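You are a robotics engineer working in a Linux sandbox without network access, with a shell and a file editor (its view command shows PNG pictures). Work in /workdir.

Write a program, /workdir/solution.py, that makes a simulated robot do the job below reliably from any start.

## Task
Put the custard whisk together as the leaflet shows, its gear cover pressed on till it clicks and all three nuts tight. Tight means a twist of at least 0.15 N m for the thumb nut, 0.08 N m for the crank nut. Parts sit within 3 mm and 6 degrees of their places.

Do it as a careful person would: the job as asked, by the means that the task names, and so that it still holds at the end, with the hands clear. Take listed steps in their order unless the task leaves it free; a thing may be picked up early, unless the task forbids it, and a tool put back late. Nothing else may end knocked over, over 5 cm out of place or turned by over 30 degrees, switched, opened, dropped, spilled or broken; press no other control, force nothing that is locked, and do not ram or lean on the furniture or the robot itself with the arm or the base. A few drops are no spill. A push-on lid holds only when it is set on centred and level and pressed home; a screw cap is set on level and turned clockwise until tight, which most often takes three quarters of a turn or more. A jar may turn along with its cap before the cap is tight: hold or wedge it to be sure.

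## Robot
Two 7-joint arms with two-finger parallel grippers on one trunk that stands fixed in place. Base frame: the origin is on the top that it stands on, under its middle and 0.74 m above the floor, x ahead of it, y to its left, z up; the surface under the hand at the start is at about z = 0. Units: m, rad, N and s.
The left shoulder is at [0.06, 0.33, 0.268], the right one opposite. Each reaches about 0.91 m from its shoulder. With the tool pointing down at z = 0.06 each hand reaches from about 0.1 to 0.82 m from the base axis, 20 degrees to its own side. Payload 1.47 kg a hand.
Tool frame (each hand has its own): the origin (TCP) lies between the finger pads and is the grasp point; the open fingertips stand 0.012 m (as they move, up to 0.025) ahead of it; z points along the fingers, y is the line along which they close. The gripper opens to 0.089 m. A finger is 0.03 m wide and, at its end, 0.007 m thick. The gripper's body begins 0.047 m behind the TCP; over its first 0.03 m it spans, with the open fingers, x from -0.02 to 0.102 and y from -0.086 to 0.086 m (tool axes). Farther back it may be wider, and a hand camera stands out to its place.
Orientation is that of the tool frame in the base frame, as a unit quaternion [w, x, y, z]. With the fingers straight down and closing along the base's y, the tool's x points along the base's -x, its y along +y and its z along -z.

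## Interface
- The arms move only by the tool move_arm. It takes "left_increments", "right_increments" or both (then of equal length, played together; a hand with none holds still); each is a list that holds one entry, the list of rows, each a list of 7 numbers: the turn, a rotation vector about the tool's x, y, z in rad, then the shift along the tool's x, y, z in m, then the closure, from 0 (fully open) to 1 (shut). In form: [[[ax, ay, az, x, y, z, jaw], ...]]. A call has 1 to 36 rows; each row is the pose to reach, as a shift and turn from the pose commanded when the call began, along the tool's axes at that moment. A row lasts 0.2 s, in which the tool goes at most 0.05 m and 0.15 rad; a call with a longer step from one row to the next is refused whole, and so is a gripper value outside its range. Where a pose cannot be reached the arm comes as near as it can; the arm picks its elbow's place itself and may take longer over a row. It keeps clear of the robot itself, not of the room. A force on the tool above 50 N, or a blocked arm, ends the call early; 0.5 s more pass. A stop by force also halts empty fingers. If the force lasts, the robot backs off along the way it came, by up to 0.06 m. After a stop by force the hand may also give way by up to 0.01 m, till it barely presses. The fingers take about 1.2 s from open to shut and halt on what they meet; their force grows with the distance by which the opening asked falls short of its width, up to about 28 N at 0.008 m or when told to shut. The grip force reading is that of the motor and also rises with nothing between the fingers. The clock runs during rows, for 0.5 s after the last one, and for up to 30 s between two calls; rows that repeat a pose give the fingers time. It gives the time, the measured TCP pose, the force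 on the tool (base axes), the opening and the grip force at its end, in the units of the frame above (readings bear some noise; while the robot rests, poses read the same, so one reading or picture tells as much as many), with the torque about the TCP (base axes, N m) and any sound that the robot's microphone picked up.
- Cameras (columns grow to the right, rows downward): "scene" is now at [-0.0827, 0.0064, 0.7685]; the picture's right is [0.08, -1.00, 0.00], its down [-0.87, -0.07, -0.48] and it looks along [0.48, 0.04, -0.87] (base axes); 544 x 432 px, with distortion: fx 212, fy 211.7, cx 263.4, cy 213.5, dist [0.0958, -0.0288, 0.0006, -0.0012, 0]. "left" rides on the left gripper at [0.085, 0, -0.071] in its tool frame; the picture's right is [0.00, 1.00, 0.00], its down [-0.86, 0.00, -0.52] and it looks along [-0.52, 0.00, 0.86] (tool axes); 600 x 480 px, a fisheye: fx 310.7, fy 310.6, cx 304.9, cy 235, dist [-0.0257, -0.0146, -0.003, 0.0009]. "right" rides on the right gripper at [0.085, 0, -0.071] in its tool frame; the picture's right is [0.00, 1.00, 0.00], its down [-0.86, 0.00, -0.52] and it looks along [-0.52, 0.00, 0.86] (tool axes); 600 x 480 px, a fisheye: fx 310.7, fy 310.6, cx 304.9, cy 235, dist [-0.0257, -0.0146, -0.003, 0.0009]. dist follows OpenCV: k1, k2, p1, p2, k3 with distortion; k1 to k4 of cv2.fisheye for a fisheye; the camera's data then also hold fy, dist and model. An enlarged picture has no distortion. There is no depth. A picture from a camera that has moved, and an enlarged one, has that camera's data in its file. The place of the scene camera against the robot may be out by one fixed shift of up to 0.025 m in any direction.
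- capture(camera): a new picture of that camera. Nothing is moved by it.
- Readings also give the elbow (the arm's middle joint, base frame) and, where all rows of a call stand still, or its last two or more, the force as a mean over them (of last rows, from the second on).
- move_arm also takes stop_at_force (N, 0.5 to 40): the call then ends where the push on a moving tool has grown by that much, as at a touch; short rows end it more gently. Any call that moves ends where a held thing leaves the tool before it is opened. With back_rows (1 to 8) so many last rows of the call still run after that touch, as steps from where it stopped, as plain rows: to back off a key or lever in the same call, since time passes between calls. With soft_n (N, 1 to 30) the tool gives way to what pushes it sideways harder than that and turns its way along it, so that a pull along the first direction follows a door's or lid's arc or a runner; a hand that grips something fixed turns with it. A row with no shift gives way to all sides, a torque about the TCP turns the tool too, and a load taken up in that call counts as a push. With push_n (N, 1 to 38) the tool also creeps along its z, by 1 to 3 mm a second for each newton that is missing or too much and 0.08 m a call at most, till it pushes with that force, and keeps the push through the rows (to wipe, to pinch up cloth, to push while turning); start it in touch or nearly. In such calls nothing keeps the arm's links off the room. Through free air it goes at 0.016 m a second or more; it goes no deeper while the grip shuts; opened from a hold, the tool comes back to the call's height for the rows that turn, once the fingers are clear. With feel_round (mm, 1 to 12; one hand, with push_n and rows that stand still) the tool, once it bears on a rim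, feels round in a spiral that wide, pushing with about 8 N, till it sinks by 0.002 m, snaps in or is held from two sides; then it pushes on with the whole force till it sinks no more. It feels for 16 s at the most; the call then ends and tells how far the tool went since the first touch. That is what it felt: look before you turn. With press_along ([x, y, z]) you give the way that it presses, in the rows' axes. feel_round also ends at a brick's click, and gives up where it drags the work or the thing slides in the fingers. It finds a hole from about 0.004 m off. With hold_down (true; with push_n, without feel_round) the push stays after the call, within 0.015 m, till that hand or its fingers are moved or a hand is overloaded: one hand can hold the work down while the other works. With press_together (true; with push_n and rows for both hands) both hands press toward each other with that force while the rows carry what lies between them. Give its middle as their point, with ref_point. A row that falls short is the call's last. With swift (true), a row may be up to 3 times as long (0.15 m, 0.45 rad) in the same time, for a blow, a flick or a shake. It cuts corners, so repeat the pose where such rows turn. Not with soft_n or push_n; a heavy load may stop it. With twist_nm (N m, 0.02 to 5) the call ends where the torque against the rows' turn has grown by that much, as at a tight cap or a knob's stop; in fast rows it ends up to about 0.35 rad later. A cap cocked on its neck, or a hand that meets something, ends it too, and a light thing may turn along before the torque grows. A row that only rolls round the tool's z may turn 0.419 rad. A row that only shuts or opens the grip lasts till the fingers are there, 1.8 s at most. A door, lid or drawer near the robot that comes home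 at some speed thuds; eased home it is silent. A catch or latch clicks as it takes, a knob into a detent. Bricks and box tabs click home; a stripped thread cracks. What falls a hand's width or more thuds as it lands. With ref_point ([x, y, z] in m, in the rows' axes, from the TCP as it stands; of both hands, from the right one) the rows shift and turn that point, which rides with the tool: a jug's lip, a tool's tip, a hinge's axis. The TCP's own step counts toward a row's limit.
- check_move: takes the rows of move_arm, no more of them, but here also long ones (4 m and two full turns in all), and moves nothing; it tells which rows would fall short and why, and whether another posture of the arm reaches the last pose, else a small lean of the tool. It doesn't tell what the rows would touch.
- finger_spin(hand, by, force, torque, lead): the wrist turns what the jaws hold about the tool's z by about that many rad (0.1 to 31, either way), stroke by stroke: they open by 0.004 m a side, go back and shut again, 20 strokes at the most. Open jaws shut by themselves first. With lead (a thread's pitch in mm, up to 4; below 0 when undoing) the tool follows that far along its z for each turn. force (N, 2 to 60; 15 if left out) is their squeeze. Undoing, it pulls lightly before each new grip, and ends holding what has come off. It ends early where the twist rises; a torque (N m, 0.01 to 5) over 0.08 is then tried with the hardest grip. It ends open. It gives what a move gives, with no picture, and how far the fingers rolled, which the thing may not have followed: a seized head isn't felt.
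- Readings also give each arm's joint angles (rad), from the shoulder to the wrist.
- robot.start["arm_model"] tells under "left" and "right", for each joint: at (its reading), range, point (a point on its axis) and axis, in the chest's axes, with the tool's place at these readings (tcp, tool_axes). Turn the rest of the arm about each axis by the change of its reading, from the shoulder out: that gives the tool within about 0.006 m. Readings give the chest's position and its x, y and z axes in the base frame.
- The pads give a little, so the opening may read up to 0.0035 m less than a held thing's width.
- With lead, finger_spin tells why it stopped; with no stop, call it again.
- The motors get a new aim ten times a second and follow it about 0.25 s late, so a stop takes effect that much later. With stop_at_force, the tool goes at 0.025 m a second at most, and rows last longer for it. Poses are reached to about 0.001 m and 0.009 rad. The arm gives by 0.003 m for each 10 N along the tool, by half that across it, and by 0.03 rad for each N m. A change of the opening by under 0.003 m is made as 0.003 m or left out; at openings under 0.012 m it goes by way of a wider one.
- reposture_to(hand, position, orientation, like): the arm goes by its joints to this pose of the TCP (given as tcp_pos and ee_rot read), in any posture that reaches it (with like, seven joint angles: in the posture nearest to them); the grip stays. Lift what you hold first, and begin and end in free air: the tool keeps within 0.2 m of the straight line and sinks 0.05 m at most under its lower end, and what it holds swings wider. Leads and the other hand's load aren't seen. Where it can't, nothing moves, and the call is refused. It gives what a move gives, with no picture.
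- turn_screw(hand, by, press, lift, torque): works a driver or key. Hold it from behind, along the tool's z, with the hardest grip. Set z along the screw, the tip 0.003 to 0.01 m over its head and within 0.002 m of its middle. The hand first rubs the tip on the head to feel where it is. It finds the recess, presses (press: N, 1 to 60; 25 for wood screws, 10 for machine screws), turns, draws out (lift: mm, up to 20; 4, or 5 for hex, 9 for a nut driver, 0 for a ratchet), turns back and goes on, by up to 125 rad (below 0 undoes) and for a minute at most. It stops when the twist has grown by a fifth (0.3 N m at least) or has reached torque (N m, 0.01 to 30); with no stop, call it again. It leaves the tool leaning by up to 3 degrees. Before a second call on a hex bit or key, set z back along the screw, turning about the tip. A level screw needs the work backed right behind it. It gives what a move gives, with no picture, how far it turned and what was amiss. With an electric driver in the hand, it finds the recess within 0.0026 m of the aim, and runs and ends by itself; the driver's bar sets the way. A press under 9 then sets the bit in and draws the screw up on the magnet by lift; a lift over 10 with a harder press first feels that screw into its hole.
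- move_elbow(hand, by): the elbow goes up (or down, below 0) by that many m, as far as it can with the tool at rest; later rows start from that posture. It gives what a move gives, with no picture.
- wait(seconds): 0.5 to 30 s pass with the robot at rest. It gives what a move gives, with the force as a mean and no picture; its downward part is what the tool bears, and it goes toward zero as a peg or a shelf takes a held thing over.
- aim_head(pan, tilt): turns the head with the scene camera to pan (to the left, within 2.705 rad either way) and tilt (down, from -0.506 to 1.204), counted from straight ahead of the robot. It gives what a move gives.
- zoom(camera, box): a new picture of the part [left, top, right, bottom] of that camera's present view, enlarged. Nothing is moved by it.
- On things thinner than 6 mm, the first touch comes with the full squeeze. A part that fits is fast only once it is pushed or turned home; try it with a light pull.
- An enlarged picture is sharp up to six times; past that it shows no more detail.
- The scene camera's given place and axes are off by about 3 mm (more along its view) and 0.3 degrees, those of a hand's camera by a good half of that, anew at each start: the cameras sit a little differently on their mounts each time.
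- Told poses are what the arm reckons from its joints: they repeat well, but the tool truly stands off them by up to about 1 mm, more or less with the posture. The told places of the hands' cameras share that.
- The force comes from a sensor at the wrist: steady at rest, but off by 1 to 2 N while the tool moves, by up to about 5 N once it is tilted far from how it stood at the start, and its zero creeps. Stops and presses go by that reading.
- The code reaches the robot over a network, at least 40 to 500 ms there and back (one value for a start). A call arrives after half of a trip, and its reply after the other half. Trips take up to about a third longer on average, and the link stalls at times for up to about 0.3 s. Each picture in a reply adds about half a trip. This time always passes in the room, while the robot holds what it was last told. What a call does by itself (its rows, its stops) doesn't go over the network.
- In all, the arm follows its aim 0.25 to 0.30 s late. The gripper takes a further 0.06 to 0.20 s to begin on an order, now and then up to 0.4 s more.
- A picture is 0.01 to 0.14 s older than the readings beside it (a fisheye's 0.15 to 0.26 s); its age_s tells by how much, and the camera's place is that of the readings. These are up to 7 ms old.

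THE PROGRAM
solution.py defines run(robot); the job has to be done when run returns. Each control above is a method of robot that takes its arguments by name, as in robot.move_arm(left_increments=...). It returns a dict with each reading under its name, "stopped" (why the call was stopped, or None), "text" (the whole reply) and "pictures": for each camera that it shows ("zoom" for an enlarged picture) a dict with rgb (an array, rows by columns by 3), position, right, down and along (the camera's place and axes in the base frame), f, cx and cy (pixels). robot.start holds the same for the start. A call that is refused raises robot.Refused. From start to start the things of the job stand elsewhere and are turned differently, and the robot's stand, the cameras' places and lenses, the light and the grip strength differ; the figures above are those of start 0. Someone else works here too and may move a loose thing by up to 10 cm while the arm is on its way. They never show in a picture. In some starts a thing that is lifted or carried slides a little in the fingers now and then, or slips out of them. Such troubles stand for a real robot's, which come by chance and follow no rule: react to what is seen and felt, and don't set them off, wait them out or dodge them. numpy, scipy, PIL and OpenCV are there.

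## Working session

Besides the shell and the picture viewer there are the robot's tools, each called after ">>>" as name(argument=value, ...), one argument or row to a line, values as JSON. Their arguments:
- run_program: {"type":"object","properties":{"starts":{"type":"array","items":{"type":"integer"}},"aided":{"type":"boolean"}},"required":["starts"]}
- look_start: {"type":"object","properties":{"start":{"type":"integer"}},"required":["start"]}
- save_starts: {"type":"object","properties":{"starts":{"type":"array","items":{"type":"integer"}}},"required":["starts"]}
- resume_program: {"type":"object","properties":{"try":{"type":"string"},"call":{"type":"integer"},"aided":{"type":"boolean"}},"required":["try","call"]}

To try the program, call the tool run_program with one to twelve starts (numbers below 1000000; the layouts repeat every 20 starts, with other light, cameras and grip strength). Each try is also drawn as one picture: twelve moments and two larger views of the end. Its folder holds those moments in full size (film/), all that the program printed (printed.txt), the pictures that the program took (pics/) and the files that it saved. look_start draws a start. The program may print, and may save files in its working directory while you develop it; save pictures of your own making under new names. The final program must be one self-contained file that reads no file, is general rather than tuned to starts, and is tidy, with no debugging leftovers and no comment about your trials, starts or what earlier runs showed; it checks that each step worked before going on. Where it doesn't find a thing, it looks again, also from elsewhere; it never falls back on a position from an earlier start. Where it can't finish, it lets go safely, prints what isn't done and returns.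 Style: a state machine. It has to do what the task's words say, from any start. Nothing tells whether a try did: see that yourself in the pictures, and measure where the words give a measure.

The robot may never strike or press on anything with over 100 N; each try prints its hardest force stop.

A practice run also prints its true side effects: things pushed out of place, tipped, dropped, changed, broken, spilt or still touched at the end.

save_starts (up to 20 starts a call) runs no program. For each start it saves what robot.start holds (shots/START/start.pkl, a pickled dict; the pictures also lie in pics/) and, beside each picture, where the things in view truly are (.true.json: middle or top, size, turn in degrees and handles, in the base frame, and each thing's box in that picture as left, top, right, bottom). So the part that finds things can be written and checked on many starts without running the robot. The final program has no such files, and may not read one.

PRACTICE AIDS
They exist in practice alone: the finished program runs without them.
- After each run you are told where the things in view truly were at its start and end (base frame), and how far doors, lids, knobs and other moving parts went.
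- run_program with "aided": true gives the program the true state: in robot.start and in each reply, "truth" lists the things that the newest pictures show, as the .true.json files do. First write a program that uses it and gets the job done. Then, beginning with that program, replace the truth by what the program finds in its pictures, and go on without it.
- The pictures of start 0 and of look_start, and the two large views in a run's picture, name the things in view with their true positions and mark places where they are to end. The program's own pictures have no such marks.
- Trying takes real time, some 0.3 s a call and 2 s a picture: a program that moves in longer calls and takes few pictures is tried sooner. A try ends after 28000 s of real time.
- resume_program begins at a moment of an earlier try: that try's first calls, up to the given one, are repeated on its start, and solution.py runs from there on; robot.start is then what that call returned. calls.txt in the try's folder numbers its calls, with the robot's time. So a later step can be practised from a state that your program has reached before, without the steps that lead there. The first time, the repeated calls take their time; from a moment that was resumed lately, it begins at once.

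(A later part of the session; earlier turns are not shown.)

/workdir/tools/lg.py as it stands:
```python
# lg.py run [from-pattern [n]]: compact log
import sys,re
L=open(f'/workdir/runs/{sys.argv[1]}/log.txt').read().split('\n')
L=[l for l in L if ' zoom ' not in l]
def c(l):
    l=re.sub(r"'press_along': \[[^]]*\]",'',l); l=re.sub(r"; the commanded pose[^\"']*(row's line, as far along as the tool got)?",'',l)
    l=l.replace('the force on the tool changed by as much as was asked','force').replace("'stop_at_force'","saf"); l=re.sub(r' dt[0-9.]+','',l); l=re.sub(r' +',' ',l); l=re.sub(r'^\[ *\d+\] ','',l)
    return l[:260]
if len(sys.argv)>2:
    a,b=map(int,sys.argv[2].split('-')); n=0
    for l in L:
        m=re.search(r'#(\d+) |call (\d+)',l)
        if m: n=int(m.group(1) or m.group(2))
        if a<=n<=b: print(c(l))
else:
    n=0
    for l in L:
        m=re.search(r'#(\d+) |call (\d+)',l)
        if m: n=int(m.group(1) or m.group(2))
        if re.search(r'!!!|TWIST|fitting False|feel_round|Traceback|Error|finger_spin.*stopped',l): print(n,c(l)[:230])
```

```bash
cd /workdir && sed -n 341,700p dev/p6_job.py
```

```text
        self.check_hold()
        return "carry" if self.fitting else "put_down"

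    def holds(self):
        return self.arm.load is not None and self.arm.opening > 3 * MM

    def check_hold(self):
        if not self.holds():
            raise Trouble("it slipped out of the fingers")

    def measure_grip(self, view, least=0.15):
        """Finds the held part anew, for it may slide or swing between the pads; tells how well it was seen."""
        arm, thing = self.arm, self.thing
        view = view.behind([(self.table.jar.shape, self.table.jar.pose)])
        fit = held_fit(thing.kind, arm.pose, self.grasp.grip if thing.kind == "beater" else arm.grip, self.grasp.width, view)
        note("held " + thing.kind, fit, [view], thing.shape)  # DEV
        say("   grip change", 0, (inverse(arm.pose) @ fit.pose - self.grasp.grip)[:3, 3] / MM, rotvec_of(inverse(arm.pose) @ fit.pose @ inverse(self.grasp.grip)) / DEG)  # DEV
        if fit.score > least:
            arm.grip = inverse(arm.pose) @ phased(thing.kind, fit.pose, view)
        thing.pose = arm.pose @ arm.grip
        return fit.score

    def put_down(self):
        """Leaves the part at a free spot, from where it can be taken better."""
        arm, thing = self.arm, self.thing
        manners = list(itertools.product([*better_tilts(thing), AS_IT_IS], (False, True)))
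        for hover in (40 * MM, 20 * MM):
            self.check_hold()
            _, place = plan_put_down(self.table, arm, thing, arm.grip, self.grasp.width + RELEASE, manners,
                                     free_spots(self.table, thing, arm))
            if place is None:
                raise Trouble("there is no place to put it down")
            travel(self.table, arm, raised(place, hover), (place, backed(place, RETREAT)))
            if hover > 30 * MM:
                self.measure_grip(arm.picture_of(apply(arm.pose @ arm.grip, thing.shape.corners)), 0.2)
        arm.feel(raised(place, -2 * MM), 5, MM)
        thing.pose, thing.looks, thing.score = arm.pose @ arm.grip, [], 2.0
        self.step.setbacks += 0.5
        self.let_go()
        return "choose" if self.jar_known else "survey"

    # ----- mounting it -----

    def goal(self):
        """The tool's pose at which the held part is in its seat."""
        return self.table.jar.pose @ self.seat @ inverse(self.arm.grip)

    def height(self):
        """How far the held part is over its seat."""
        return self.arm.pose[2, 3] - self.goal()[2, 3]

    def choose_seat(self, seats):
        options = self.mountings(self.arm, self.arm.grip, self.grasp.width, seats)
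        if not options:
            raise Trouble("it cannot be mounted as it is held")
        _, self.seat, low = min(options, key=lambda option: option[0] + (
            0 if self.seat is None else gap_between(self.seat, option[1])[1]))
        self.rise = max(low, self.step.catch * MM)

    def measure_whisk(self, view):
        """Finds the jar anew by all that is mounted on it, if need be in a wider picture; tells if it is there."""
        table, shape = self.table, self.table.whisk()
        hiders = [(thing.shape, thing.pose) for thing in table.things
                  if thing is self.thing or thing.kind in ("small gear", "large gear", "crank")]

        def best(view, moves):
            fits = []
            for x, y, yaw in moves:
                pose = table.jar.pose @ shift([x * MM, y * MM, 0]) @ spin(yaw * DEG)
                for reach in (4 * MM, 1.2 * MM):
                    fit = fit_edges(shape, pose, [view], reach, JAR_LOOSE, most=2500, least=0.15)
                    pose = fit.pose
                fits.append(fit)
                if fit.score > 0.42:
                    break
            fit = max(fits, key=lambda fit: fit.score + 0.03 * (fit is fits[0]))
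            note("whisk", fit, [view], shape)  # DEV
            return fit

        fit = best(view.behind(hiders), [(0, 0, 0)])
        if fit.score < 0.38:
            view = self.arm.picture_of(apply(table.jar.pose, shape.corners))
            fit = best(view.behind(hiders), itertools.product((0, 7, -7), (0, 7, -7), (0, 4, -4)))
        self.jar_known = fit.score > 0.24
        if self.jar_known:
            table.move_jar(fit.pose)
        return self.jar_known

    def measure_peg(self, view):
        """Turns the seat to suit the square or hexagon that the part goes onto."""
        step, table = self.step, self.table
        kind, period = {"small gear": ("beater", 90), "crank": ("large gear", 60)}[step.kind]
        peg = min(table.all(kind), key=lambda thing: norm((thing.pose - table.jar.pose @ self.seat)[:2, 3]))
        fit = keyed(kind, peg.pose, view.behind([(self.thing.shape, self.thing.pose)]), np.arange(-period / 2, period / 2, 7.5), 0.5 * MM)
        note("peg " + kind, fit, [view], KEYS[kind])  # DEV
        found = inverse(table.jar.pose) @ fit.pose if fit.score > 0.3 else peg.seat
        base = shift([*((found + peg.seat)[:2, 3] / 2), step.z * MM]) @ spin(wrap(yaw_of(found), period * DEG))
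        self.choose_seat(step.seats(base))

    def picture_over_seat(self, reach):
        """A picture of the held part and of what lies within this reach of its seat."""
        arm = self.arm
        self.check_hold()
        peg = apply(self.table.jar.pose @ self.seat, circle(reach, 0.5 * self.step.entry * MM, 4))
        held = apply(arm.pose @ arm.grip, self.thing.shape.corners)
        return arm.picture_of(np.vstack([held[(held - arm.place) @ arm.pose[:3, 0] > -45 * MM], peg]))

    def carry(self):
        """Brings the part high over its seat, and makes sure of the grip and the jar before going lower."""
        self.seat = None
        self.choose_seat(self.step.seats())
        goal = self.goal()
        travel(self.table, self.arm, raised(goal, self.headroom()), (goal, backed(goal, RETREAT)))
        view = self.picture_over_seat(0.06)
        self.clarity = self.measure_grip(view)
        if self.clarity < 0.15:
            raise Trouble("it is not to be made out in the fingers")
        return "align" if self.measure_whisk(view) else "seek_jar"

    def align(self):
        """Holds the part just over its seat, by a picture that shows both."""
        arm, step = self.arm, self.step
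        for _ in range(3):
            self.choose_seat(step.seats(self.seat))
            travel(self.table, arm, raised(self.goal(), step.hover))
            view = self.picture_over_seat(0.03)
            self.measure_grip(view, 0.7 * self.clarity)
            if not self.measure_whisk(view):
                return "seek_jar"
            if step.kind in ("small gear", "crank"):
                self.measure_peg(view)
            distance, angle = gap_between(arm.pose, raised(self.goal(), step.hover))
            say("   off by %.2f mm %.2f deg" % (distance / MM, angle / DEG), (raised(self.goal(), step.hover) - arm.pose)[:3, 3] / MM)  # DEV
            if distance < 3 * MM and angle < 5 * DEG:
                return "insert"
        raise Trouble("it does not stay in line with its seat")

    def lower(self):
        """Lowers the part till it bears, and pushes it over a chamfer; tells if it is as far down as it should go."""
        for force in (7,) if self.step.kind == "bridge" else (7, 13):
            touched = self.arm.feel(raised(self.goal(), self.rise - 8 * MM), force)["stopped"]
            self.check_hold()
            if not touched or self.is_down():
                return bool(touched)
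        return False

    def is_down(self):
        say("   height %.1f" % (self.height() / MM), "lateral", (self.arm.pose - self.goal())[:2, 3] / MM)  # DEV
        return abs(self.height() - self.rise) < self.step.slack * MM

    def insert(self):
        step = self.step
        with suppress(Trouble):  # an early touch is for lower to judge
            self.arm.settle(raised(self.goal(), (step.entry + 3) * MM), 0.7 * MM)
        if self.lower() or self.height() > self.rise and self.coax():
            return "screw" if step.twist else "press" if step.catch else "square_up"
        return "withdraw"

    def withdraw(self):
        """Lifts a part that does not go home, to line it up anew; every third time, to take it anew."""
        self.misses += 1
        self.set_back("it does not go into its seat", 0.5)
        self.arm.feel(raised(self.arm.pose, self.step.hover - self.height()), 15, 4 * MM)
        return "carry" if self.misses % 3 else "put_down"

    def coax(self):
        """Tries a keyed part a little turned to either side, and feels round for the hole, till it goes down."""
        arm, seat = self.arm, self.seat
        TAG[0] = "stuck"; arm.picture_of(apply(arm.pose @ arm.grip, self.thing.shape.corners), 15 * MM)  # DEV
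        if self.step.kind in ("small gear", "large gear", "crank") and self.height() < 14 * MM:
            for angle in (6, -6, 12, -12):
                lifted, height = raised(arm.pose, 2 * MM), self.height() + 2 * MM
                self.seat = seat @ spin(angle * DEG)
                arm.follow([lifted, *glide(lifted, raised(self.goal(), height), 0.01), raised(self.goal(), height)])
                if self.lower():
                    return True
            return False
        arm.play([arm.aim] * 3, push_n=10, feel_round=2.5, press_along=[*map(float, -arm.pose[2, :3])])
        if not self.measure_whisk(self.picture_over_seat(0.06)):
            return False
        return self.is_down() or self.step.period == 60 and self.height() < 14 * MM and self.coax()

    def square_up(self):
        """Turns a gear or the crank on its axle to stand as in the leaflet, so that the next gear meshes."""
        arm, step = self.arm, self.step
        if step.kind in ("small gear", "large gear", "crank"):
            before = self.seat
            self.choose_seat(step.seats(placed(np.eye(4), before[:3, 3])))
            turned = wrap(yaw_of(self.seat) - yaw_of(before))
            if abs(turned) > 2 * DEG:
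                axis = self.table.jar.pose @ before
                start = raised(arm.pose, 0.5 * MM)
                arm.follow([axis @ spin(angle) @ inverse(axis) @ start for angle in np.linspace(0, turned, int(abs(turned) / 0.1) + 2)])
            for peg in self.table.fitted:
                if peg.kind in ("beater", "large gear") and norm((peg.seat - before)[:2, 3]) < 5 * MM:
                    peg.seat = peg.seat @ spin(turned)
        return "release"

    def press(self):
        """Presses the cover home, till its click is heard."""
        arm = self.arm
        for force in (28, 36):
            arm.feel(raised(arm.pose, -25 * MM), force, 0.8 * MM)
            say("   height %.1f" % (self.height() / MM), arm.sounds)  # DEV
            self.step.fast = "snap" in arm.sounds or "click" in arm.sounds
            if self.step.fast:
                return "release"
        return "withdraw"

    def screw(self):
        """Runs a nut down its thread, from a grip that is in line with the stud, till it is tight."""
        arm, step, width = self.arm, self.step, self.grasp.width
        arm.load = None
        arm.set_opening(width + RELEASE)
        arm.grip = inverse(tool_pose(EZ * (PINCHES[step.kind][0].line[0, 2] + tip_reach(width))))
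        self.seat = placed(spin(yaw_of(inverse(self.table.jar.pose) @ arm.pose @ arm.grip)), self.seat[:3, 3])
        self.thing.seat = self.seat
        if self.height() > 30 * MM:
            travel(self.table, arm, raised(self.goal(), 30 * MM))
        arm.settle(raised(self.goal(), self.rise), 0.6 * MM)
        twist, stopped = step.twist * max(1.7 - 0.2 * self.misses, 1.15), ""
        while not stopped and self.height() > -2 * MM:
            turns = (self.height() + 3 * MM) / MM
            if SPIN_BY < 10: arm.spin(1.0, lead=1.0); step.fast = True; return "release"  # DEV
            stopped = arm.spin(min(31, 2 * np.pi * turns), lead=1.0, torque=twist)
            say("   height %.1f" % (self.height() / MM), stopped)  # DEV
        step.fast = "twist" in stopped and self.height() < 4 * MM
        if stopped and not step.fast:
            arm.spin(-2 * np.pi, lead=-1.0)
        return "release"

    def release(self):
        self.thing.seat = self.seat
        self.let_go()
        return "check"

    def seat_fit(self, view):
        """The part's fit in its seat, or somewhat over it."""
        thing, table = self.thing, self.table
        view = view.behind(table.hiders(thing, *table.all("cover", "beater"), table.jar))
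        fits = [fit_edges(thing.shape, raised(thing.pose, height * MM), [view], 2 * MM, ((MM, MM, 3 * MM), 2 * DEG), least=0.1)
                for height in np.arange(0, self.step.entry + 1, 4)]
        fit = max(fits, key=lambda fit: fit.score + 0.06 * (fit is fits[0]))
        note("seated " + thing.kind, fit, [view], thing.shape)  # DEV
        return fit

    def check(self):
        """Makes sure by a picture that the part sits in its seat; in doubt, by one more from another side."""
        thing, step = self.thing, self.step
        self.table.move_jar(self.table.jar.pose)
        thing.looks = [(self.arm.pose @ self.arm.mount)[:3, 3]]
        for again in (False, True):
            at_hand = not again and norm(self.arm.place - thing.middle) < 0.15
            view = self.arm.picture_of(thing.corners, 25 * MM) if at_hand else self.close_up(thing, 25 * MM)
            if not self.measure_whisk(view):
                return "seek_jar"
            fit = self.seat_fit(view)
            if fit.score > 0.33 or step.fast:
                break
        off = inverse(thing.pose) @ fit.pose
        say("   sits", pz(off))  # DEV
        in_line = fit.score > 0.2 and norm(off[:2, 3]) < 4 * MM and tilt_of(off) < 6 * DEG
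        step.done = step.fast if step.catch else in_line and abs(off[2, 3]) < 5 * MM
        if step.done:
            return "choose"
        self.set_back("it is not home")
        if step.twist and in_line:
            self.rise = float(np.clip(off[2, 3] - MM, 0, step.catch * MM))
            self.misses += self.rise < 3 * MM
            return "screw"
        thing.pose, thing.seat = fit.pose, None
        return "choose"

    # ----- when something goes wrong, and the end -----

    def recover(self):
        """Gets the hand clear, and goes on from what is sure."""
        arm, thing = self.arm, self.thing
        arm.read(self.robot.wait(seconds=1))
        if self.holds():
            arm.feel(raised(arm.pose, 40 * MM), 20, 8 * MM)
            return "put_down"
        dropped, arm.load = arm.load, None
        if dropped and self.seat is not None and norm((arm.pose - self.goal())[:2, 3]) < 10 * MM:
            return "release"
        if dropped:
            thing.pose = shift(apply(arm.pose @ arm.grip, thing.shape.middle) * [1, 1, 0])
        elif arm.asked == 0:
            arm.set_opening(max(self.grasp.opening, arm.opening + RELEASE))
        if arm.place[2] < 0.2:
            arm.feel(backed(arm.pose, 40 * MM), 20, 8 * MM)
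        if dropped:
            return "search"
        if not self.jar_known:
            return "survey"
        return "check" if thing and thing.seat is not None and thing.kind == self.step.kind and not self.step.done else "choose"

    def give_up(self):
        """Leaves what a hand still holds at a free spot or, failing that, on whatever is under it."""
        arm = self.arm
        with suppress(Trouble):
            if self.holds():
                arm.feel(raised(arm.pose, 40 * MM), 20, 8 * MM)
                self.put_down()
        if self.holds():
            for _ in range(4):
                if arm.feel(raised(arm.pose, -80 * MM), 6, 4 * MM)["stopped"]:
                    break
        if arm.asked == 0:
            self.let_go()

    def finish(self):
        """Takes both hands clear."""
        for arm in self.arms:
            self.park(arm)

    def report(self):
        missing = [step.kind for step in self.steps if not step.done]
        print("Not done: " + ", ".join(missing) if missing else "The whisk is together.")


def run(robot):
    Job(robot).run()
SPIN_BY = 31  # DEV
```

>>> run_program(
  starts=[70,71,75,76,78,92,89,84],
)

```text
start 70: the program ran to its end; ended at 1324 s after 341 calls; force stops 0; side effects: none; picture: runs/027_start70/film.png
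truly, at the start (base frame, m): whisk jar middle [0.378, 0.069, 0.053], turned -89.0 degrees; whisk bridge middle [0.478, 0.392, 0.041], turned 12.0 degrees; beater middle [0.222, 0.194, 0.051], turned 45.0 degrees; small gear middle [0.588, -0.339, 0.006], turned 9.0 degrees; beater middle [0.392, 0.318, 0.025], turned 95.0 degrees; small gear middle [0.336, -0.253, 0.016], turned -43.0 degrees; large gear middle [0.439, -0.161, 0.028], turned -36.0 degrees; crank middle [0.333, -0.107, 0.03], turned -44.0 degrees; thumb nut middle [0.211, 0.257, 0.009], turned 85.0 degrees; thumb nut middle [0.262, 0.121, 0.009], turned -148.0 degrees; gear cover middle [0.318, -0.424, 0.013], turned 2.0 degrees; crank nut middle [0.275, -0.343, 0.018], turned -162.0 degrees; whisk leaflet middle [0.621, 0.043, 0.133], turned -88.0 degrees; gear board middle [0.355, -0.223, 0.005], turned -88.0 degrees; beater board middle [0.368, 0.325, 0.014], turned -90.0 degrees
truly, at the end (base frame, m): whisk jar middle [0.378, 0.069, 0.053], turned -89.0 degrees; whisk bridge middle [0.378, 0.069, 0.113], turned -89.0 degrees; beater middle [0.378, 0.031, 0.061], turned 96.0 degrees; small gear middle [0.377, 0.106, 0.102], turned 91.0 degrees; beater middle [0.377, 0.106, 0.061], turned 94.0 degrees; small gear middle [0.378, 0.031, 0.102], turned 3.0 degrees; large gear middle [0.378, 0.069, 0.114], turned -89.0 degrees; crank middle [0.378, 0.043, 0.138], turned -89.0 degrees; thumb nut middle [0.376, 0.157, 0.101], turned 153.0 degrees; thumb nut middle [0.379, -0.019, 0.101], turned 122.0 degrees; gear cover middle [0.378, 0.069, 0.105], turned 91.0 degrees; crank nut middle [0.378, 0.069, 0.14], turned -54.0 degrees; gear board middle [0.355, -0.223, 0.005], turned -88.0 degrees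; beater board middle [0.368, 0.325, 0.014], turned -90.0 degrees
The whisk is together.

start 71: the program ran to its end; ended at 1216 s after 331 calls; force stops 0; side effects: none; picture: runs/027_start71/film.png
truly, at the start (base frame, m): whisk jar middle [0.396, 0.014, 0.053], turned -93.0 degrees; whisk bridge middle [0.436, 0.354, 0.041], turned 58.0 degrees; beater middle [0.424, 0.19, 0.025], turned -46.0 degrees; small gear middle [0.579, -0.28, 0.006], turned 57.0 degrees; beater middle [0.323, 0.287, 0.061], turned 92.0 degrees; small gear middle [0.31, -0.259, 0.016], turned 106.0 degrees; large gear middle [0.169, -0.174, 0.023], turned -113.0 degrees; crank middle [0.411, -0.364, 0.03], turned -16.0 degrees; thumb nut middle [0.234, -0.086, 0.009], turned -40.0 degrees; thumb nut middle [0.214, 0.273, 0.009], turned -25.0 degrees; gear cover middle [0.35, -0.16, 0.023], turned 7.0 degrees; crank nut middle [0.528, -0.338, 0.008], turned -86.0 degrees; gear board middle [0.322, -0.276, 0.005], turned -82.0 degrees; beater board middle [0.374, 0.274, 0.014], turned -88.0 degrees; whisk leaflet middle [0.623, -0.013, 0.133], turned -90.0 degrees; clamp nut middle [0.487, -0.25, 0.68], turned 90.0 degrees
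truly, at the end (base frame, m): whisk jar middle [0.396, 0.013, 0.053], turned -93.0 degrees; whisk bridge middle [0.396, 0.013, 0.113], turned -93.0 degrees; beater middle [0.398, 0.051, 0.061], turned 4.0 degrees; small gear middle [0.398, 0.051, 0.102], turned -92.0 degrees; beater middle [0.394, -0.024, 0.061], turned -3.0 degrees; small gear middle [0.394, -0.025, 0.102], turned 177.0 degrees; large gear middle [0.396, 0.013, 0.114], turned 27.0 degrees; crank middle [0.397, 0.039, 0.138], turned 87.0 degrees; thumb nut middle [0.401, 0.101, 0.101], turned -85.0 degrees; thumb nut middle [0.391, -0.074, 0.101], turned -49.0 degrees; gear cover middle [0.396, 0.013, 0.105], turned 87.0 degrees; crank nut middle [0.396, 0.013, 0.14], turned 23.0 degrees; gear board middle [0.322, -0.276, 0.005], turned -82.0 degrees; hand wheel middle [0.5, -0.385, 0.676], turned 90.0 degrees; beater board middle [0.374, 0.274, 0.014], turned -88.0 degrees
truly, parts that move: brown carton back bottom flap turns from 90 (shut) to 0 (open) degrees: 0 at the start, 0 to 0 on the way, 0 at the end
large gear: the left arm did not get where it was sent (stopped in row 7 (left hand): the held thing left the tool; the commanded pose is now the measured one)
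large gear: the large gear is not where it was
The whisk is together.

start 75: the program ran to its end; ended at 1300 s after 339 calls; force stops 0; side effects: none; picture: runs/027_start75/film.png
truly, at the start (base frame, m): whisk jar middle [0.353, 0.11, 0.053], turned -80.0 degrees; whisk bridge middle [0.429, 0.441, 0.041], turned -28.0 degrees; beater middle [0.185, 0.404, 0.051], turned -112.0 degrees; small gear middle [0.193, -0.148, 0.016], turned 109.0 degrees; beater middle [0.268, 0.404, 0.061], turned 87.0 degrees; small gear middle [0.302, -0.215, 0.016], turned -58.0 degrees; large gear middle [0.311, -0.337, 0.018], turned -16.0 degrees; crank middle [0.441, -0.221, 0.025], turned 144.0 degrees; thumb nut middle [0.402, 0.343, 0.019], turned 69.0 degrees; thumb nut middle [0.188, 0.172, 0.009], turned -100.0 degrees; gear cover middle [0.342, -0.111, 0.023], turned 19.0 degrees; crank nut middle [0.426, -0.043, 0.01], turned -5.0 degrees; gear board middle [0.298, -0.171, 0.005], turned -98.0 degrees; whisk leaflet middle [0.573, 0.119, 0.133], turned -91.0 degrees; beater board middle [0.317, 0.386, 0.014], turned -93.0 degrees
truly, at the end (base frame, m): whisk jar middle [0.354, 0.11, 0.053], turned -80.0 degrees; whisk bridge middle [0.354, 0.11, 0.113], turned -80.0 degrees; beater middle [0.361, 0.073, 0.061], turned 105.0 degrees; small gear middle [0.347, 0.147, 0.102], turned 103.0 degrees; beater middle [0.347, 0.147, 0.061], turned 11.0 degrees; small gear middle [0.361, 0.072, 0.102], turned 11.0 degrees; large gear middle [0.354, 0.109, 0.114], turned 40.0 degrees; crank middle [0.359, 0.084, 0.138], turned -80.0 degrees; thumb nut middle [0.369, 0.024, 0.101], turned -48.0 degrees; thumb nut middle [0.338, 0.197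, 0.101], turned -60.0 degrees; gear cover middle [0.354, 0.11, 0.105], turned 100.0 degrees; crank nut middle [0.354, 0.11, 0.14], turned -180.0 degrees; beater board middle [0.317, 0.386, 0.014], turned -93.0 degrees; gear board middle [0.298, -0.171, 0.005], turned -98.0 degrees
The whisk is together.

start 76: the program ran to its end; ended at 1319 s after 366 calls; force stops 0; side effects: none; picture: runs/027_start76/film.png
truly, at the start (base frame, m): whisk jar middle [0.374, 0.016, 0.053], turned -86.0 degrees; whisk bridge middle [0.495, 0.338, 0.041], turned 76.0 degrees; beater middle [0.423, 0.189, 0.025], turned -54.0 degrees; small gear middle [0.368, -0.141, 0.014], turned 151.0 degrees; beater middle [0.385, 0.329, 0.025], turned 34.0 degrees; small gear middle [0.385, -0.305, 0.016], turned 95.0 degrees; large gear middle [0.265, -0.434, 0.023], turned 8.0 degrees; crank middle [0.47, -0.198, 0.03], turned 68.0 degrees; thumb nut middle [0.261, 0.425, 0.009], turned 13.0 degrees; thumb nut middle [0.329, 0.185, 0.019], turned -29.0 degrees; gear cover middle [0.204, -0.066, 0.013], turned -147.0 degrees; crank nut middle [0.36, -0.458, 0.008], turned -55.0 degrees; gear board middle [0.371, -0.28, 0.005], turned -91.0 degrees; whisk leaflet middle [0.624, -0.01, 0.133], turned -88.0 degrees; beater board middle [0.368, 0.275, 0.014], turned -90.0 degrees; yoke board middle [0.585, -0.29, 0.683], turned -90.0 degrees
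truly, at the end (base frame, m): whisk jar middle [0.374, 0.015, 0.053], turned -86.0 degrees; whisk bridge middle [0.374, 0.015, 0.113], turned 94.0 degrees; beater middle [0.377, -0.023, 0.061], turned -170.0 degrees; small gear middle [0.371, 0.052, 0.102], turned -85.0 degrees; beater middle [0.371, 0.053, 0.061], turned -170.0 degrees; small gear middle [0.377, -0.023, 0.102], turned -176.0 degrees; crank middle [0.372, 0.04, 0.138], turned 95.0 degrees; thumb nut middle [0.367, 0.103, 0.101], turned 66.0 degrees; thumb nut middle [0.38, -0.073, 0.101], turned 146.0 degrees; gear cover middle [0.374, 0.015, 0.105], turned -85.0 degrees; crank nut middle [0.374, 0.015, 0.14], turned 56.0 degrees; gear board middle [0.371, -0.28, 0.005], turned -91.0 degrees; beater board middle [0.368, 0.275, 0.014], turned -90.0 degrees
beater: the beater does not lie as it did
beater: the beater is not where it was
The whisk is together.

start 78: the program ran to its end; ended at 1283 s after 346 calls; force stops 0; side effects: none; picture: runs/027_start78/film.png
truly, at the start (base frame, m): whisk jar middle [0.334, 0.047, 0.053], turned 106.0 degrees; whisk bridge middle [0.439, 0.448, 0.041], turned 73.0 degrees; beater middle [0.264, 0.448, 0.025], turned 78.0 degrees; small gear middle [0.156, -0.042, 0.006], turned -81.0 degrees; beater middle [0.314, 0.369, 0.061], turned 96.0 degrees; small gear middle [0.352, -0.225, 0.016], turned 107.0 degrees; large gear middle [0.217, -0.226, 0.018], turned 171.0 degrees; crank middle [0.475, -0.319, 0.03], turned 75.0 degrees; thumb nut middle [0.264, 0.342, 0.019], turned 32.0 degrees; thumb nut middle [0.302, 0.236, 0.019], turned 96.0 degrees; gear cover middle [0.337, -0.405, 0.018], turned 36.0 degrees; crank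 nut middle [0.517, -0.232, 0.008], turned 47.0 degrees; whisk leaflet middle [0.619, 0.07, 0.133], turned -91.0 degrees; beater board middle [0.365, 0.36, 0.014], turned -84.0 degrees; gear board middle [0.368, -0.225, 0.005], turned -90.0 degrees
truly, at the end (base frame, m): whisk jar middle [0.332, 0.051, 0.053], turned 107.0 degrees; whisk bridge middle [0.333, 0.05, 0.113], turned -73.0 degrees; beater middle [0.321, 0.087, 0.061], turned -170.0 degrees; small gear middle [0.321, 0.087, 0.102], turned -74.0 degrees; beater middle [0.343, 0.015, 0.061], turned 17.0 degrees; small gear middle [0.343, 0.015, 0.102], turned -163.0 degrees; large gear middle [0.333, 0.051, 0.114], turned 47.0 degrees; crank middle [0.326, 0.076, 0.138], turned 106.0 degrees; thumb nut middle [0.307, 0.135, 0.101], turned -100.0 degrees; thumb nut middle [0.357, -0.033, 0.101], turned -3.0 degrees; gear cover middle [0.333, 0.05, 0.105], turned 106.0 degrees; crank nut middle [0.333, 0.05, 0.14], turned 154.0 degrees; beater board middle [0.365, 0.36, 0.014], turned -84.0 degrees; gear board middle [0.368, -0.225, 0.005], turned -90.0 degrees
bridge: the left arm did not get where it was sent (stopped in row 5 (left hand): the held thing left the tool; the commanded pose is now the measured one)
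bridge: the bridge is not where it was
The whisk is together.

start 92: the program ran to its end; ended at 1364 s after 390 calls; force stops 0; side effects: none; picture: runs/027_start92/film.png
truly, at the start (base frame, m): whisk jar middle [0.378, 0.194, 0.053], turned -99.0 degrees; whisk bridge middle [0.435, 0.458, 0.041], turned -108.0 degrees; beater middle [0.257, 0.502, 0.025], turned -134.0 degrees; small gear middle [0.502, -0.245, 0.006], turned -38.0 degrees; beater middle [0.318, 0.497, 0.061], turned 95.0 degrees; small gear middle [0.327, -0.021, 0.016], turned 103.0 degrees; large gear middle [0.215, 0.123, 0.018], turned 101.0 degrees; crank middle [0.272, -0.245, 0.02], turned 39.0 degrees; thumb nut middle [0.234, 0.46, 0.012], turned 85.0 degrees; thumb nut middle [0.248, 0.238, 0.009], turned 24.0 degrees; gear cover middle [0.249, -0.011, 0.023], turned 91.0 degrees; crank nut middle [0.336, -0.202, 0.018], turned -91.0 degrees; gear board middle [0.368, -0.075, 0.005], turned -90.0 degrees; whisk leaflet middle [0.625, 0.185, 0.133], turned -93.0 degrees; beater board middle [0.369, 0.487, 0.014], turned -85.0 degrees
truly, at the end (base frame, m): whisk jar middle [0.378, 0.194, 0.053], turned -100.0 degrees; whisk bridge middle [0.379, 0.193, 0.113], turned 80.0 degrees; beater middle [0.385, 0.231, 0.061], turned -101.0 degrees; small gear middle [0.372, 0.157, 0.102], turned -10.0 degrees; beater middle [0.372, 0.157, 0.061], turned -99.0 degrees; small gear middle [0.385, 0.231, 0.102], turned 79.0 degrees; large gear middle [0.379, 0.194, 0.114], turned 140.0 degrees; crank middle [0.375, 0.168, 0.138], turned -99.0 degrees; thumb nut middle [0.393, 0.281, 0.101], turned 12.0 degrees; thumb nut middle [0.364, 0.107, 0.101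], turned 16.0 degrees; gear cover middle [0.379, 0.193, 0.105], turned 80.0 degrees; crank nut middle [0.379, 0.193, 0.14], turned -46.0 degrees; beater board middle [0.37, 0.487, 0.014], turned -85.0 degrees
small gear: the small gear does not lie as it did
small gear: the small gear is not where it was
The whisk is together.

start 89: the program ran to its end; ended at 1341 s after 373 calls; force stops 0; side effects: none; picture: runs/027_start89/film.png
truly, at the start (base frame, m): whisk jar middle [0.384, 0.047, 0.053], turned -89.0 degrees; whisk bridge middle [0.406, 0.435, 0.041], turned 75.0 degrees; beater middle [0.454, 0.248, 0.025], turned 80.0 degrees; small gear middle [0.19, -0.04, 0.006], turned -136.0 degrees; beater middle [0.312, 0.371, 0.061], turned 90.0 degrees; small gear middle [0.327, -0.216, 0.016], turned 108.0 degrees; large gear middle [0.413, -0.4, 0.026], turned 126.0 degrees; crank middle [0.505, -0.384, 0.026], turned 1.0 degrees; thumb nut middle [0.268, 0.104, 0.009], turned 173.0 degrees; thumb nut middle [0.404, 0.205, 0.011], turned -49.0 degrees; gear cover middle [0.437, -0.214, 0.023], turned 173.0 degrees; crank nut middle [0.5, -0.299, 0.011], turned -93.0 degrees; gear board middle [0.366, -0.255, 0.005], turned -92.0 degrees; whisk leaflet middle [0.612, 0.074, 0.133], turned -88.0 degrees; yoke board middle [0.585, -0.24, 0.683], turned -90.0 degrees; beater board middle [0.362, 0.356, 0.014], turned -90.0 degrees
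truly, at the end (base frame, m): whisk jar middle [0.384, 0.046, 0.053], turned -89.0 degrees; whisk bridge middle [0.383, 0.046, 0.113], turned -89.0 degrees; beater middle [0.383, 0.084, 0.061], turned 1.0 degrees; small gear middle [0.383, 0.083, 0.102], turned 91.0 degrees; beater middle [0.384, 0.009, 0.061], turned -179.0 degrees; small gear middle [0.383, 0.008, 0.102], turned -179.0 degrees; large gear middle [0.383, 0.046, 0.114], turned -149.0 degrees; crank middle [0.383, 0.072, 0.138], turned 91.0 degrees; thumb nut middle [0.385, -0.042, 0.101], turned 88.0 degrees; thumb nut middle [0.382, 0.134, 0.101], turned -27.0 degrees; gear cover middle [0.383, 0.046, 0.105], turned -89.0 degrees; crank nut middle [0.383, 0.046, 0.14], turned -27.0 degrees; gear board middle [0.366, -0.255, 0.005], turned -92.0 degrees; beater board middle [0.362, 0.356, 0.014], turned -90.0 degrees
small gear: the small gear does not lie as it did
small gear: the small gear is not where it was
The whisk is together.

start 84: the program ran to its end; ended at 866 s after 344 calls; force stops 0; side effects: none; picture: runs/027_start84/film.png
truly, at the start (base frame, m): whisk jar middle [0.409, 0.104, 0.053], turned -103.0 degrees; whisk bridge middle [0.22, 0.496, 0.039], turned 74.0 degrees; beater middle [0.222, 0.171, 0.051], turned 108.0 degrees; small gear middle [0.537, -0.177, 0.006], turned -103.0 degrees; beater middle [0.347, 0.375, 0.025], turned 28.0 degrees; small gear middle [0.343, -0.185, 0.016], turned -95.0 degrees; large gear middle [0.386, -0.077, 0.028], turned 153.0 degrees; crank middle [0.41, -0.348, 0.02], turned 102.0 degrees; thumb nut middle [0.508, 0.35, 0.009], turned -103.0 degrees; thumb nut middle [0.451, 0.311, 0.019], turned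 -99.0 degrees; gear cover middle [0.194, -0.103, 0.013], turned 97.0 degrees; crank nut middle [0.199, 0.005, 0.008], turned -154.0 degrees; whisk leaflet middle [0.624, 0.127, 0.133], turned -90.0 degrees; gear board middle [0.368, -0.175, 0.005], turned -90.0 degrees; strainer disc middle [0.51, 0.315, 0.68], turned 90.0 degrees; beater board middle [0.347, 0.386, 0.014], turned -94.0 degrees
truly, at the end (base frame, m): whisk jar middle [0.409, 0.103, 0.053], turned -103.0 degrees; whisk bridge middle [0.41, 0.103, 0.113], turned -103.0 degrees; beater middle [0.401, 0.066, 0.061], turned 167.0 degrees; small gear middle [0.537, -0.177, 0.006], turned -103.0 degrees; beater middle [0.418, 0.14, 0.061], turned 17.0 degrees; small gear middle [0.343, -0.185, 0.016], turned -95.0 degrees; large gear middle [0.386, -0.077, 0.028], turned 153.0 degrees; crank middle [0.41, -0.348, 0.02], turned 102.0 degrees; thumb nut middle [0.735, 0.475, 0.013], turned 14.0 degrees; thumb nut middle [0.39, 0.017, 0.101], turned 133.0 degrees; gear cover middle [0.194, -0.103, 0.013], turned 97.0 degrees; crank nut middle [0.199, 0.005, 0.008], turned -154.0 degrees; beater board middle [0.347, 0.385, 0.014], turned -94.0 degrees; gear board middle [0.368, -0.175, 0.005], turned -90.0 degrees
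bridge: the left arm did not get where it was sent (stopped in row 14 (left hand): the held thing left the tool; the commanded pose is now the measured one)
bridge: the bridge is not where it was
thumb nut: the left arm did not get where it was sent (stopped in row 13 (left hand): the held thing left the tool; the commanded pose is now the measured one)
thumb nut: the thumb nut is not where it was
thumb nut: the thumb nut is not where it was
thumb nut: the thumb nut cannot be taken as it lies
thumb nut: the thumb nut cannot be taken as it lies
thumb nut: the thumb nut cannot be taken as it lies
thumb nut: the thumb nut cannot be taken as it lies
thumb nut: the thumb nut cannot be taken as it lies
thumb nut: the thumb nut cannot be taken as it lies
thumb nut: the thumb nut cannot be taken as it lies
thumb nut: the thumb nut cannot be taken as it lies
thumb nut: the thumb nut cannot be taken as it lies
thumb nut: the thumb nut cannot be taken as it lies
thumb nut: the thumb nut cannot be taken as it lies
Not done: thumb nut, small gear, small gear, large gear, cover, crank, crank nut
```

```bash
cd /workdir && ls runs/027_start84 && python3 tools/lg.py 027_start84 | tail -70 | cut -c1-220
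```

```text
calls.txt
ck
film
film.png
fits
log.txt
pics
printed.txt
solution.py
views
81 plan left fitting False cost 0.13 open 26 pitch 90 [385.7 394.8 46.7] t178.4 y-152.2
132 plan left fitting False cost 0.26 open 26 pitch 10 [219.6 497. 50.5] t171.7 y-2.3
159 !!! bridge: the left arm did not get where it was sent (stopped in row 14 (left hand): the held thing left the tool
161 !!! bridge: the bridge is not where it was
210 #210 L finger_spin {'by': 26.899423306636255, 'lead': 1.0, 'torque': 0.255} [390.2 17.6 121.7] F [-0.2 0.2 -0.6] M [-0.04 -0.04 0. ] op37.5 q7 -0.28 ['fingers rolled: 4.485', 'strokes: 4', 'stopped: the twist at the 
216 plan left fitting False cost 1.78 open 32 pitch -170 [506.8 351.2 29.1] t170.0 y-86.8
227 !!! thumb nut: the left arm did not get where it was sent (stopped in row 13 (left hand): the held thing left the tool
229 !!! thumb nut: the thumb nut is not where it was
263 !!! thumb nut: the thumb nut is not where it was
291 !!! thumb nut: the thumb nut cannot be taken as it lies
296 !!! thumb nut: the thumb nut cannot be taken as it lies
301 !!! thumb nut: the thumb nut cannot be taken as it lies
306 !!! thumb nut: the thumb nut cannot be taken as it lies
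311 !!! thumb nut: the thumb nut cannot be taken as it lies
316 !!! thumb nut: the thumb nut cannot be taken as it lies
321 !!! thumb nut: the thumb nut cannot be taken as it lies
326 !!! thumb nut: the thumb nut cannot be taken as it lies
331 !!! thumb nut: the thumb nut cannot be taken as it lies
336 !!! thumb nut: the thumb nut cannot be taken as it lies
341 !!! thumb nut: the thumb nut cannot be taken as it lies
344 !!! Not done: thumb nut, small gear, small gear, large gear, cover, crank, crank nut
```

View /workdir/runs/027_start84/film.png

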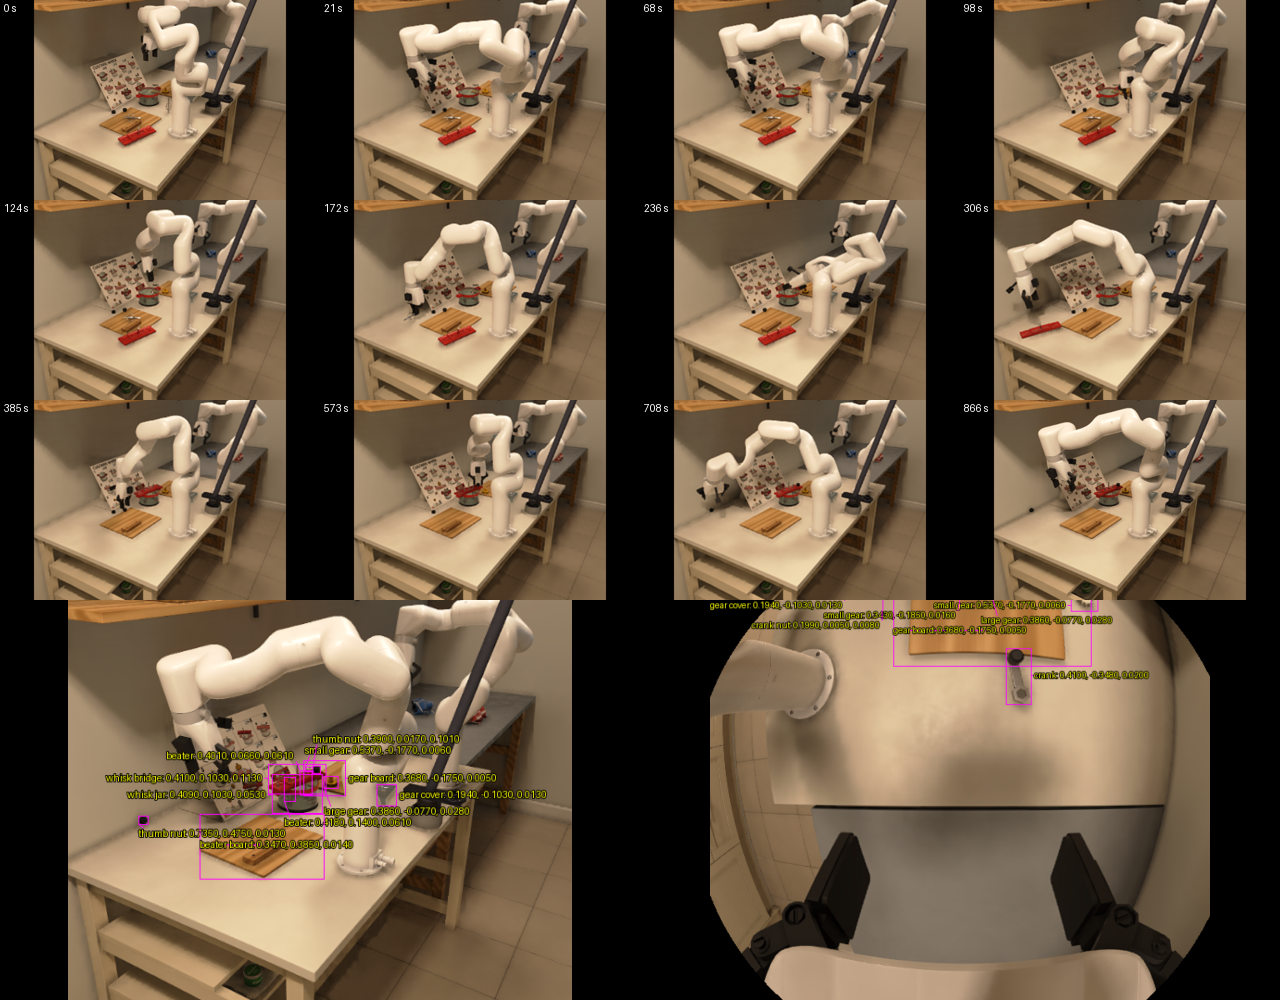

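```bash
cd /workdir && python3 tools/lg.py 027_start84 212-232 | cut -c1-260; python3 tools/lg.py 027_start84 260-297 | cut -c1-220
```

```text
#212 L 7 [390.7 18.2 182.5] F [-0.4 0. -0.7] M [-0.01 -0.06 0. ] op33.5 q7 -0.32 
== check thumb nut call 212
whisk [0.43] [410. 104.2 3.3] t0.7 y77.1
seated thumb nut [0.36] [390.8 16.7 96. ] t0.8 y83.8
sits [-0.7 -0.2 2.2] t1.4 y-0.0
== choose thumb nut call 213
== look thumb nut call 213
#215 L 13 [498.8 334.9 96.2] F [-0.7 0.1 -0.1] M [-0.02 -0.11 -0.01] op88.3 q7 -1.84 
look thumb nut [0.54] [506.9 347.7 21. ] t179.5 y71.1
== plan thumb nut call 216
plan left fitting False cost 1.78 open 32 pitch -170 [506.8 351.2 29.1] t170.0 y-86.8
== approach thumb nut call 216
#218 L 20 [503.5 349.4 151.1] F [-0.5 0.1 -0.6] M [-0.03 -0.08 0.01] op31.6 q7 0.10 
#219 L 15 [506. 358.3 68.4] F [-0.2 0. -0.9] M [-0.02 -0.03 0.01] op31.6 q7 1.26 
pick thumb nut [0.57 0.09] [508.1 352.1 20.9] t179.4 y161.4
moved 4.3 mm 0.0 deg
== take thumb nut call 220
#221 L 5 {saf: 8} [508. 359.2 50.2] F [-0.5 -0.2 -0.5] M [ 0.01 -0.08 0.01] op31.6 q7 1.23 
#222 L 9 {saf: 6} [507.3 355.2 29.5] F [-1.4 0.3 0.8] M [-0.04 -0.09 0. ] op31.6 q7 1.22 
#223 L 1 [507.8 355. 29. ] F [-0.6 0. -0.6] M [-0.04 -0.11 0.02] op24.5 q7 1.22 
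#224 L 7 [507.7 355.5 74.1] F [-0.4 0.2 -1.3] M [-0.07 -0.08 0. ] op24.5 q7 1.28 
== put_down thumb nut call 224
#226 L 20 [463.7 386.3 149.6] F [-0.7 -0.4 -1.9] M [-0.15 -0.08 0.07] op24.5 q7 -1.34 
#227 L 13 [440.6 403.3 74.6] F [-1. -0.6 -1.8] M [-0.22 -0.06 0.13] op0.0 q7 -2.74 ['stopped in row 13 (left hand): the held thing left the tool']
!!! thumb nut: the left arm did not get where it was sent (stopped in row 13 (left hand): the held thing left the tool
== recover thumb nut call 227
#228 wait {'seconds': 1} []
#229 L 7 {saf: 20} [440.6 439.8 91.7] F [-0.6 -0.5 -1.6] M [-0.21 -0.04 0.07] op0.0 q7 -2.72 
== search thumb nut call 229
!!! thumb nut: the thumb nut is not where it was
#231 L 17 [471.4 370.1 202.3] F [-0.5 -0.4 -0.5] M [ 0.06 -0.07 -0.01] op88.7 q7 -0.53 
thumb nut [0.13] [446. 251.9 15.3] t104.6 y-2.1
thumb nut [0.1] [442.1 224.5 17.1] t114.2 y77.8
thumb nut [0.09] [475.6 458.3 20.6] t108.5 y-6.1
== survey thumb nut call 232
#260 R 3 [ 330.9 -480.6 300.3] F [0.9 0.6 0.6] M [-0.12 0.13 0.03] op88.7 q7 -1.88 
#262 L 18 [352.1 42.8 138.1] F [-0.4 -0.2 0. ] M [ 0.03 -0.07 0.01] op88.7 q7 -2.17 
look thumb nut [0.17] [370.4 33.7 2.4] t60.8 y68.9
== search thumb nut call 263
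!!! thumb nut: the thumb nut is not where it was
== survey thumb nut call 263
#265 L 16 [329.8 249.2 300.3] F [-0.6 -0.2 -0.7] M [-0.01 -0.09 0.02] op88.7 q7 -1.40 
#269 L 8 [329.8 430.8 299.9] F [-0.6 -0.4 -0.8] M [ 0.02 -0.1 0.02] op88.7 q7 -1.78 
#273 L 8 [330.5 599.7 300.5] F [-0.5 -0.4 -0.9] M [ 0.01 -0.07 0.01] op88.7 q7 -2.22 
#277 R 13 [ 332.1 -120. 300.5] F [1. 0.5 0.5] M [-0.1 0.15 0.05] op88.7 q7 -1.14 
#281 R 8 [ 330.6 -300.2 300.7] F [0.8 0.5 0.5] M [-0.1 0.12 0.04] op88.7 q7 -1.48 
#285 R 8 [ 330.4 -480.3 300.2] F [0.9 0.5 0.6] M [-0.09 0.13 0.04] op88.7 q7 -1.87 
jar [0.57 0.51] [409.2 103.4 1.2] t0.6 y77.4
thumb nut [0.38 0.3 ] [738.7 465.4 4.2] t36.5 y149.7
thumb nut [0.11 0.2 ] [389.6 170.2 0.3] t67.9 y-66.3
thumb nut [0.11 0.16] [371. 71.3 10.6] t95.7 y-138.9
== choose thumb nut call 287
== look thumb nut call 287
#289 L 20 [514.3 552.2 215. ] F [-0.6 0.1 -0.7] M [-0.05 -0.12 0.02] op88.7 q7 -0.11 
#290 L 16 [649.1 519.1 152.2] F [-0.9 0.3 -0.3] M [-0.06 -0.14 0.01] op88.7 q7 1.40 
look thumb nut [0.47] [731.9 484.3 13.6] t91.3 y-75.4
== plan thumb nut call 291
!!! thumb nut: the thumb nut cannot be taken as it lies
== recover thumb nut call 291
#292 wait {'seconds': 1} []
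#293 L 7 {saf: 20} [629.5 530.6 184.8] F [-0.3 0.3 -0.3] M [-0.05 -0.08 -0.01] op88.7 q7 1.43 
== choose thumb nut call 293
== look thumb nut call 293
#295 L 6 {saf: 10} [681.6 475.3 89. ] F [-0.4 0.5 0. ] M [-0.05 -0.07 -0.04] op88.7 q7 1.77 
look thumb nut [0.53] [732.2 483.8 13.5] t89.9 y-76.6
== plan thumb nut call 296
!!! thumb nut: the thumb nut cannot be taken as it lies
== recover thumb nut call 296
#297 wait {'seconds': 1} []
```

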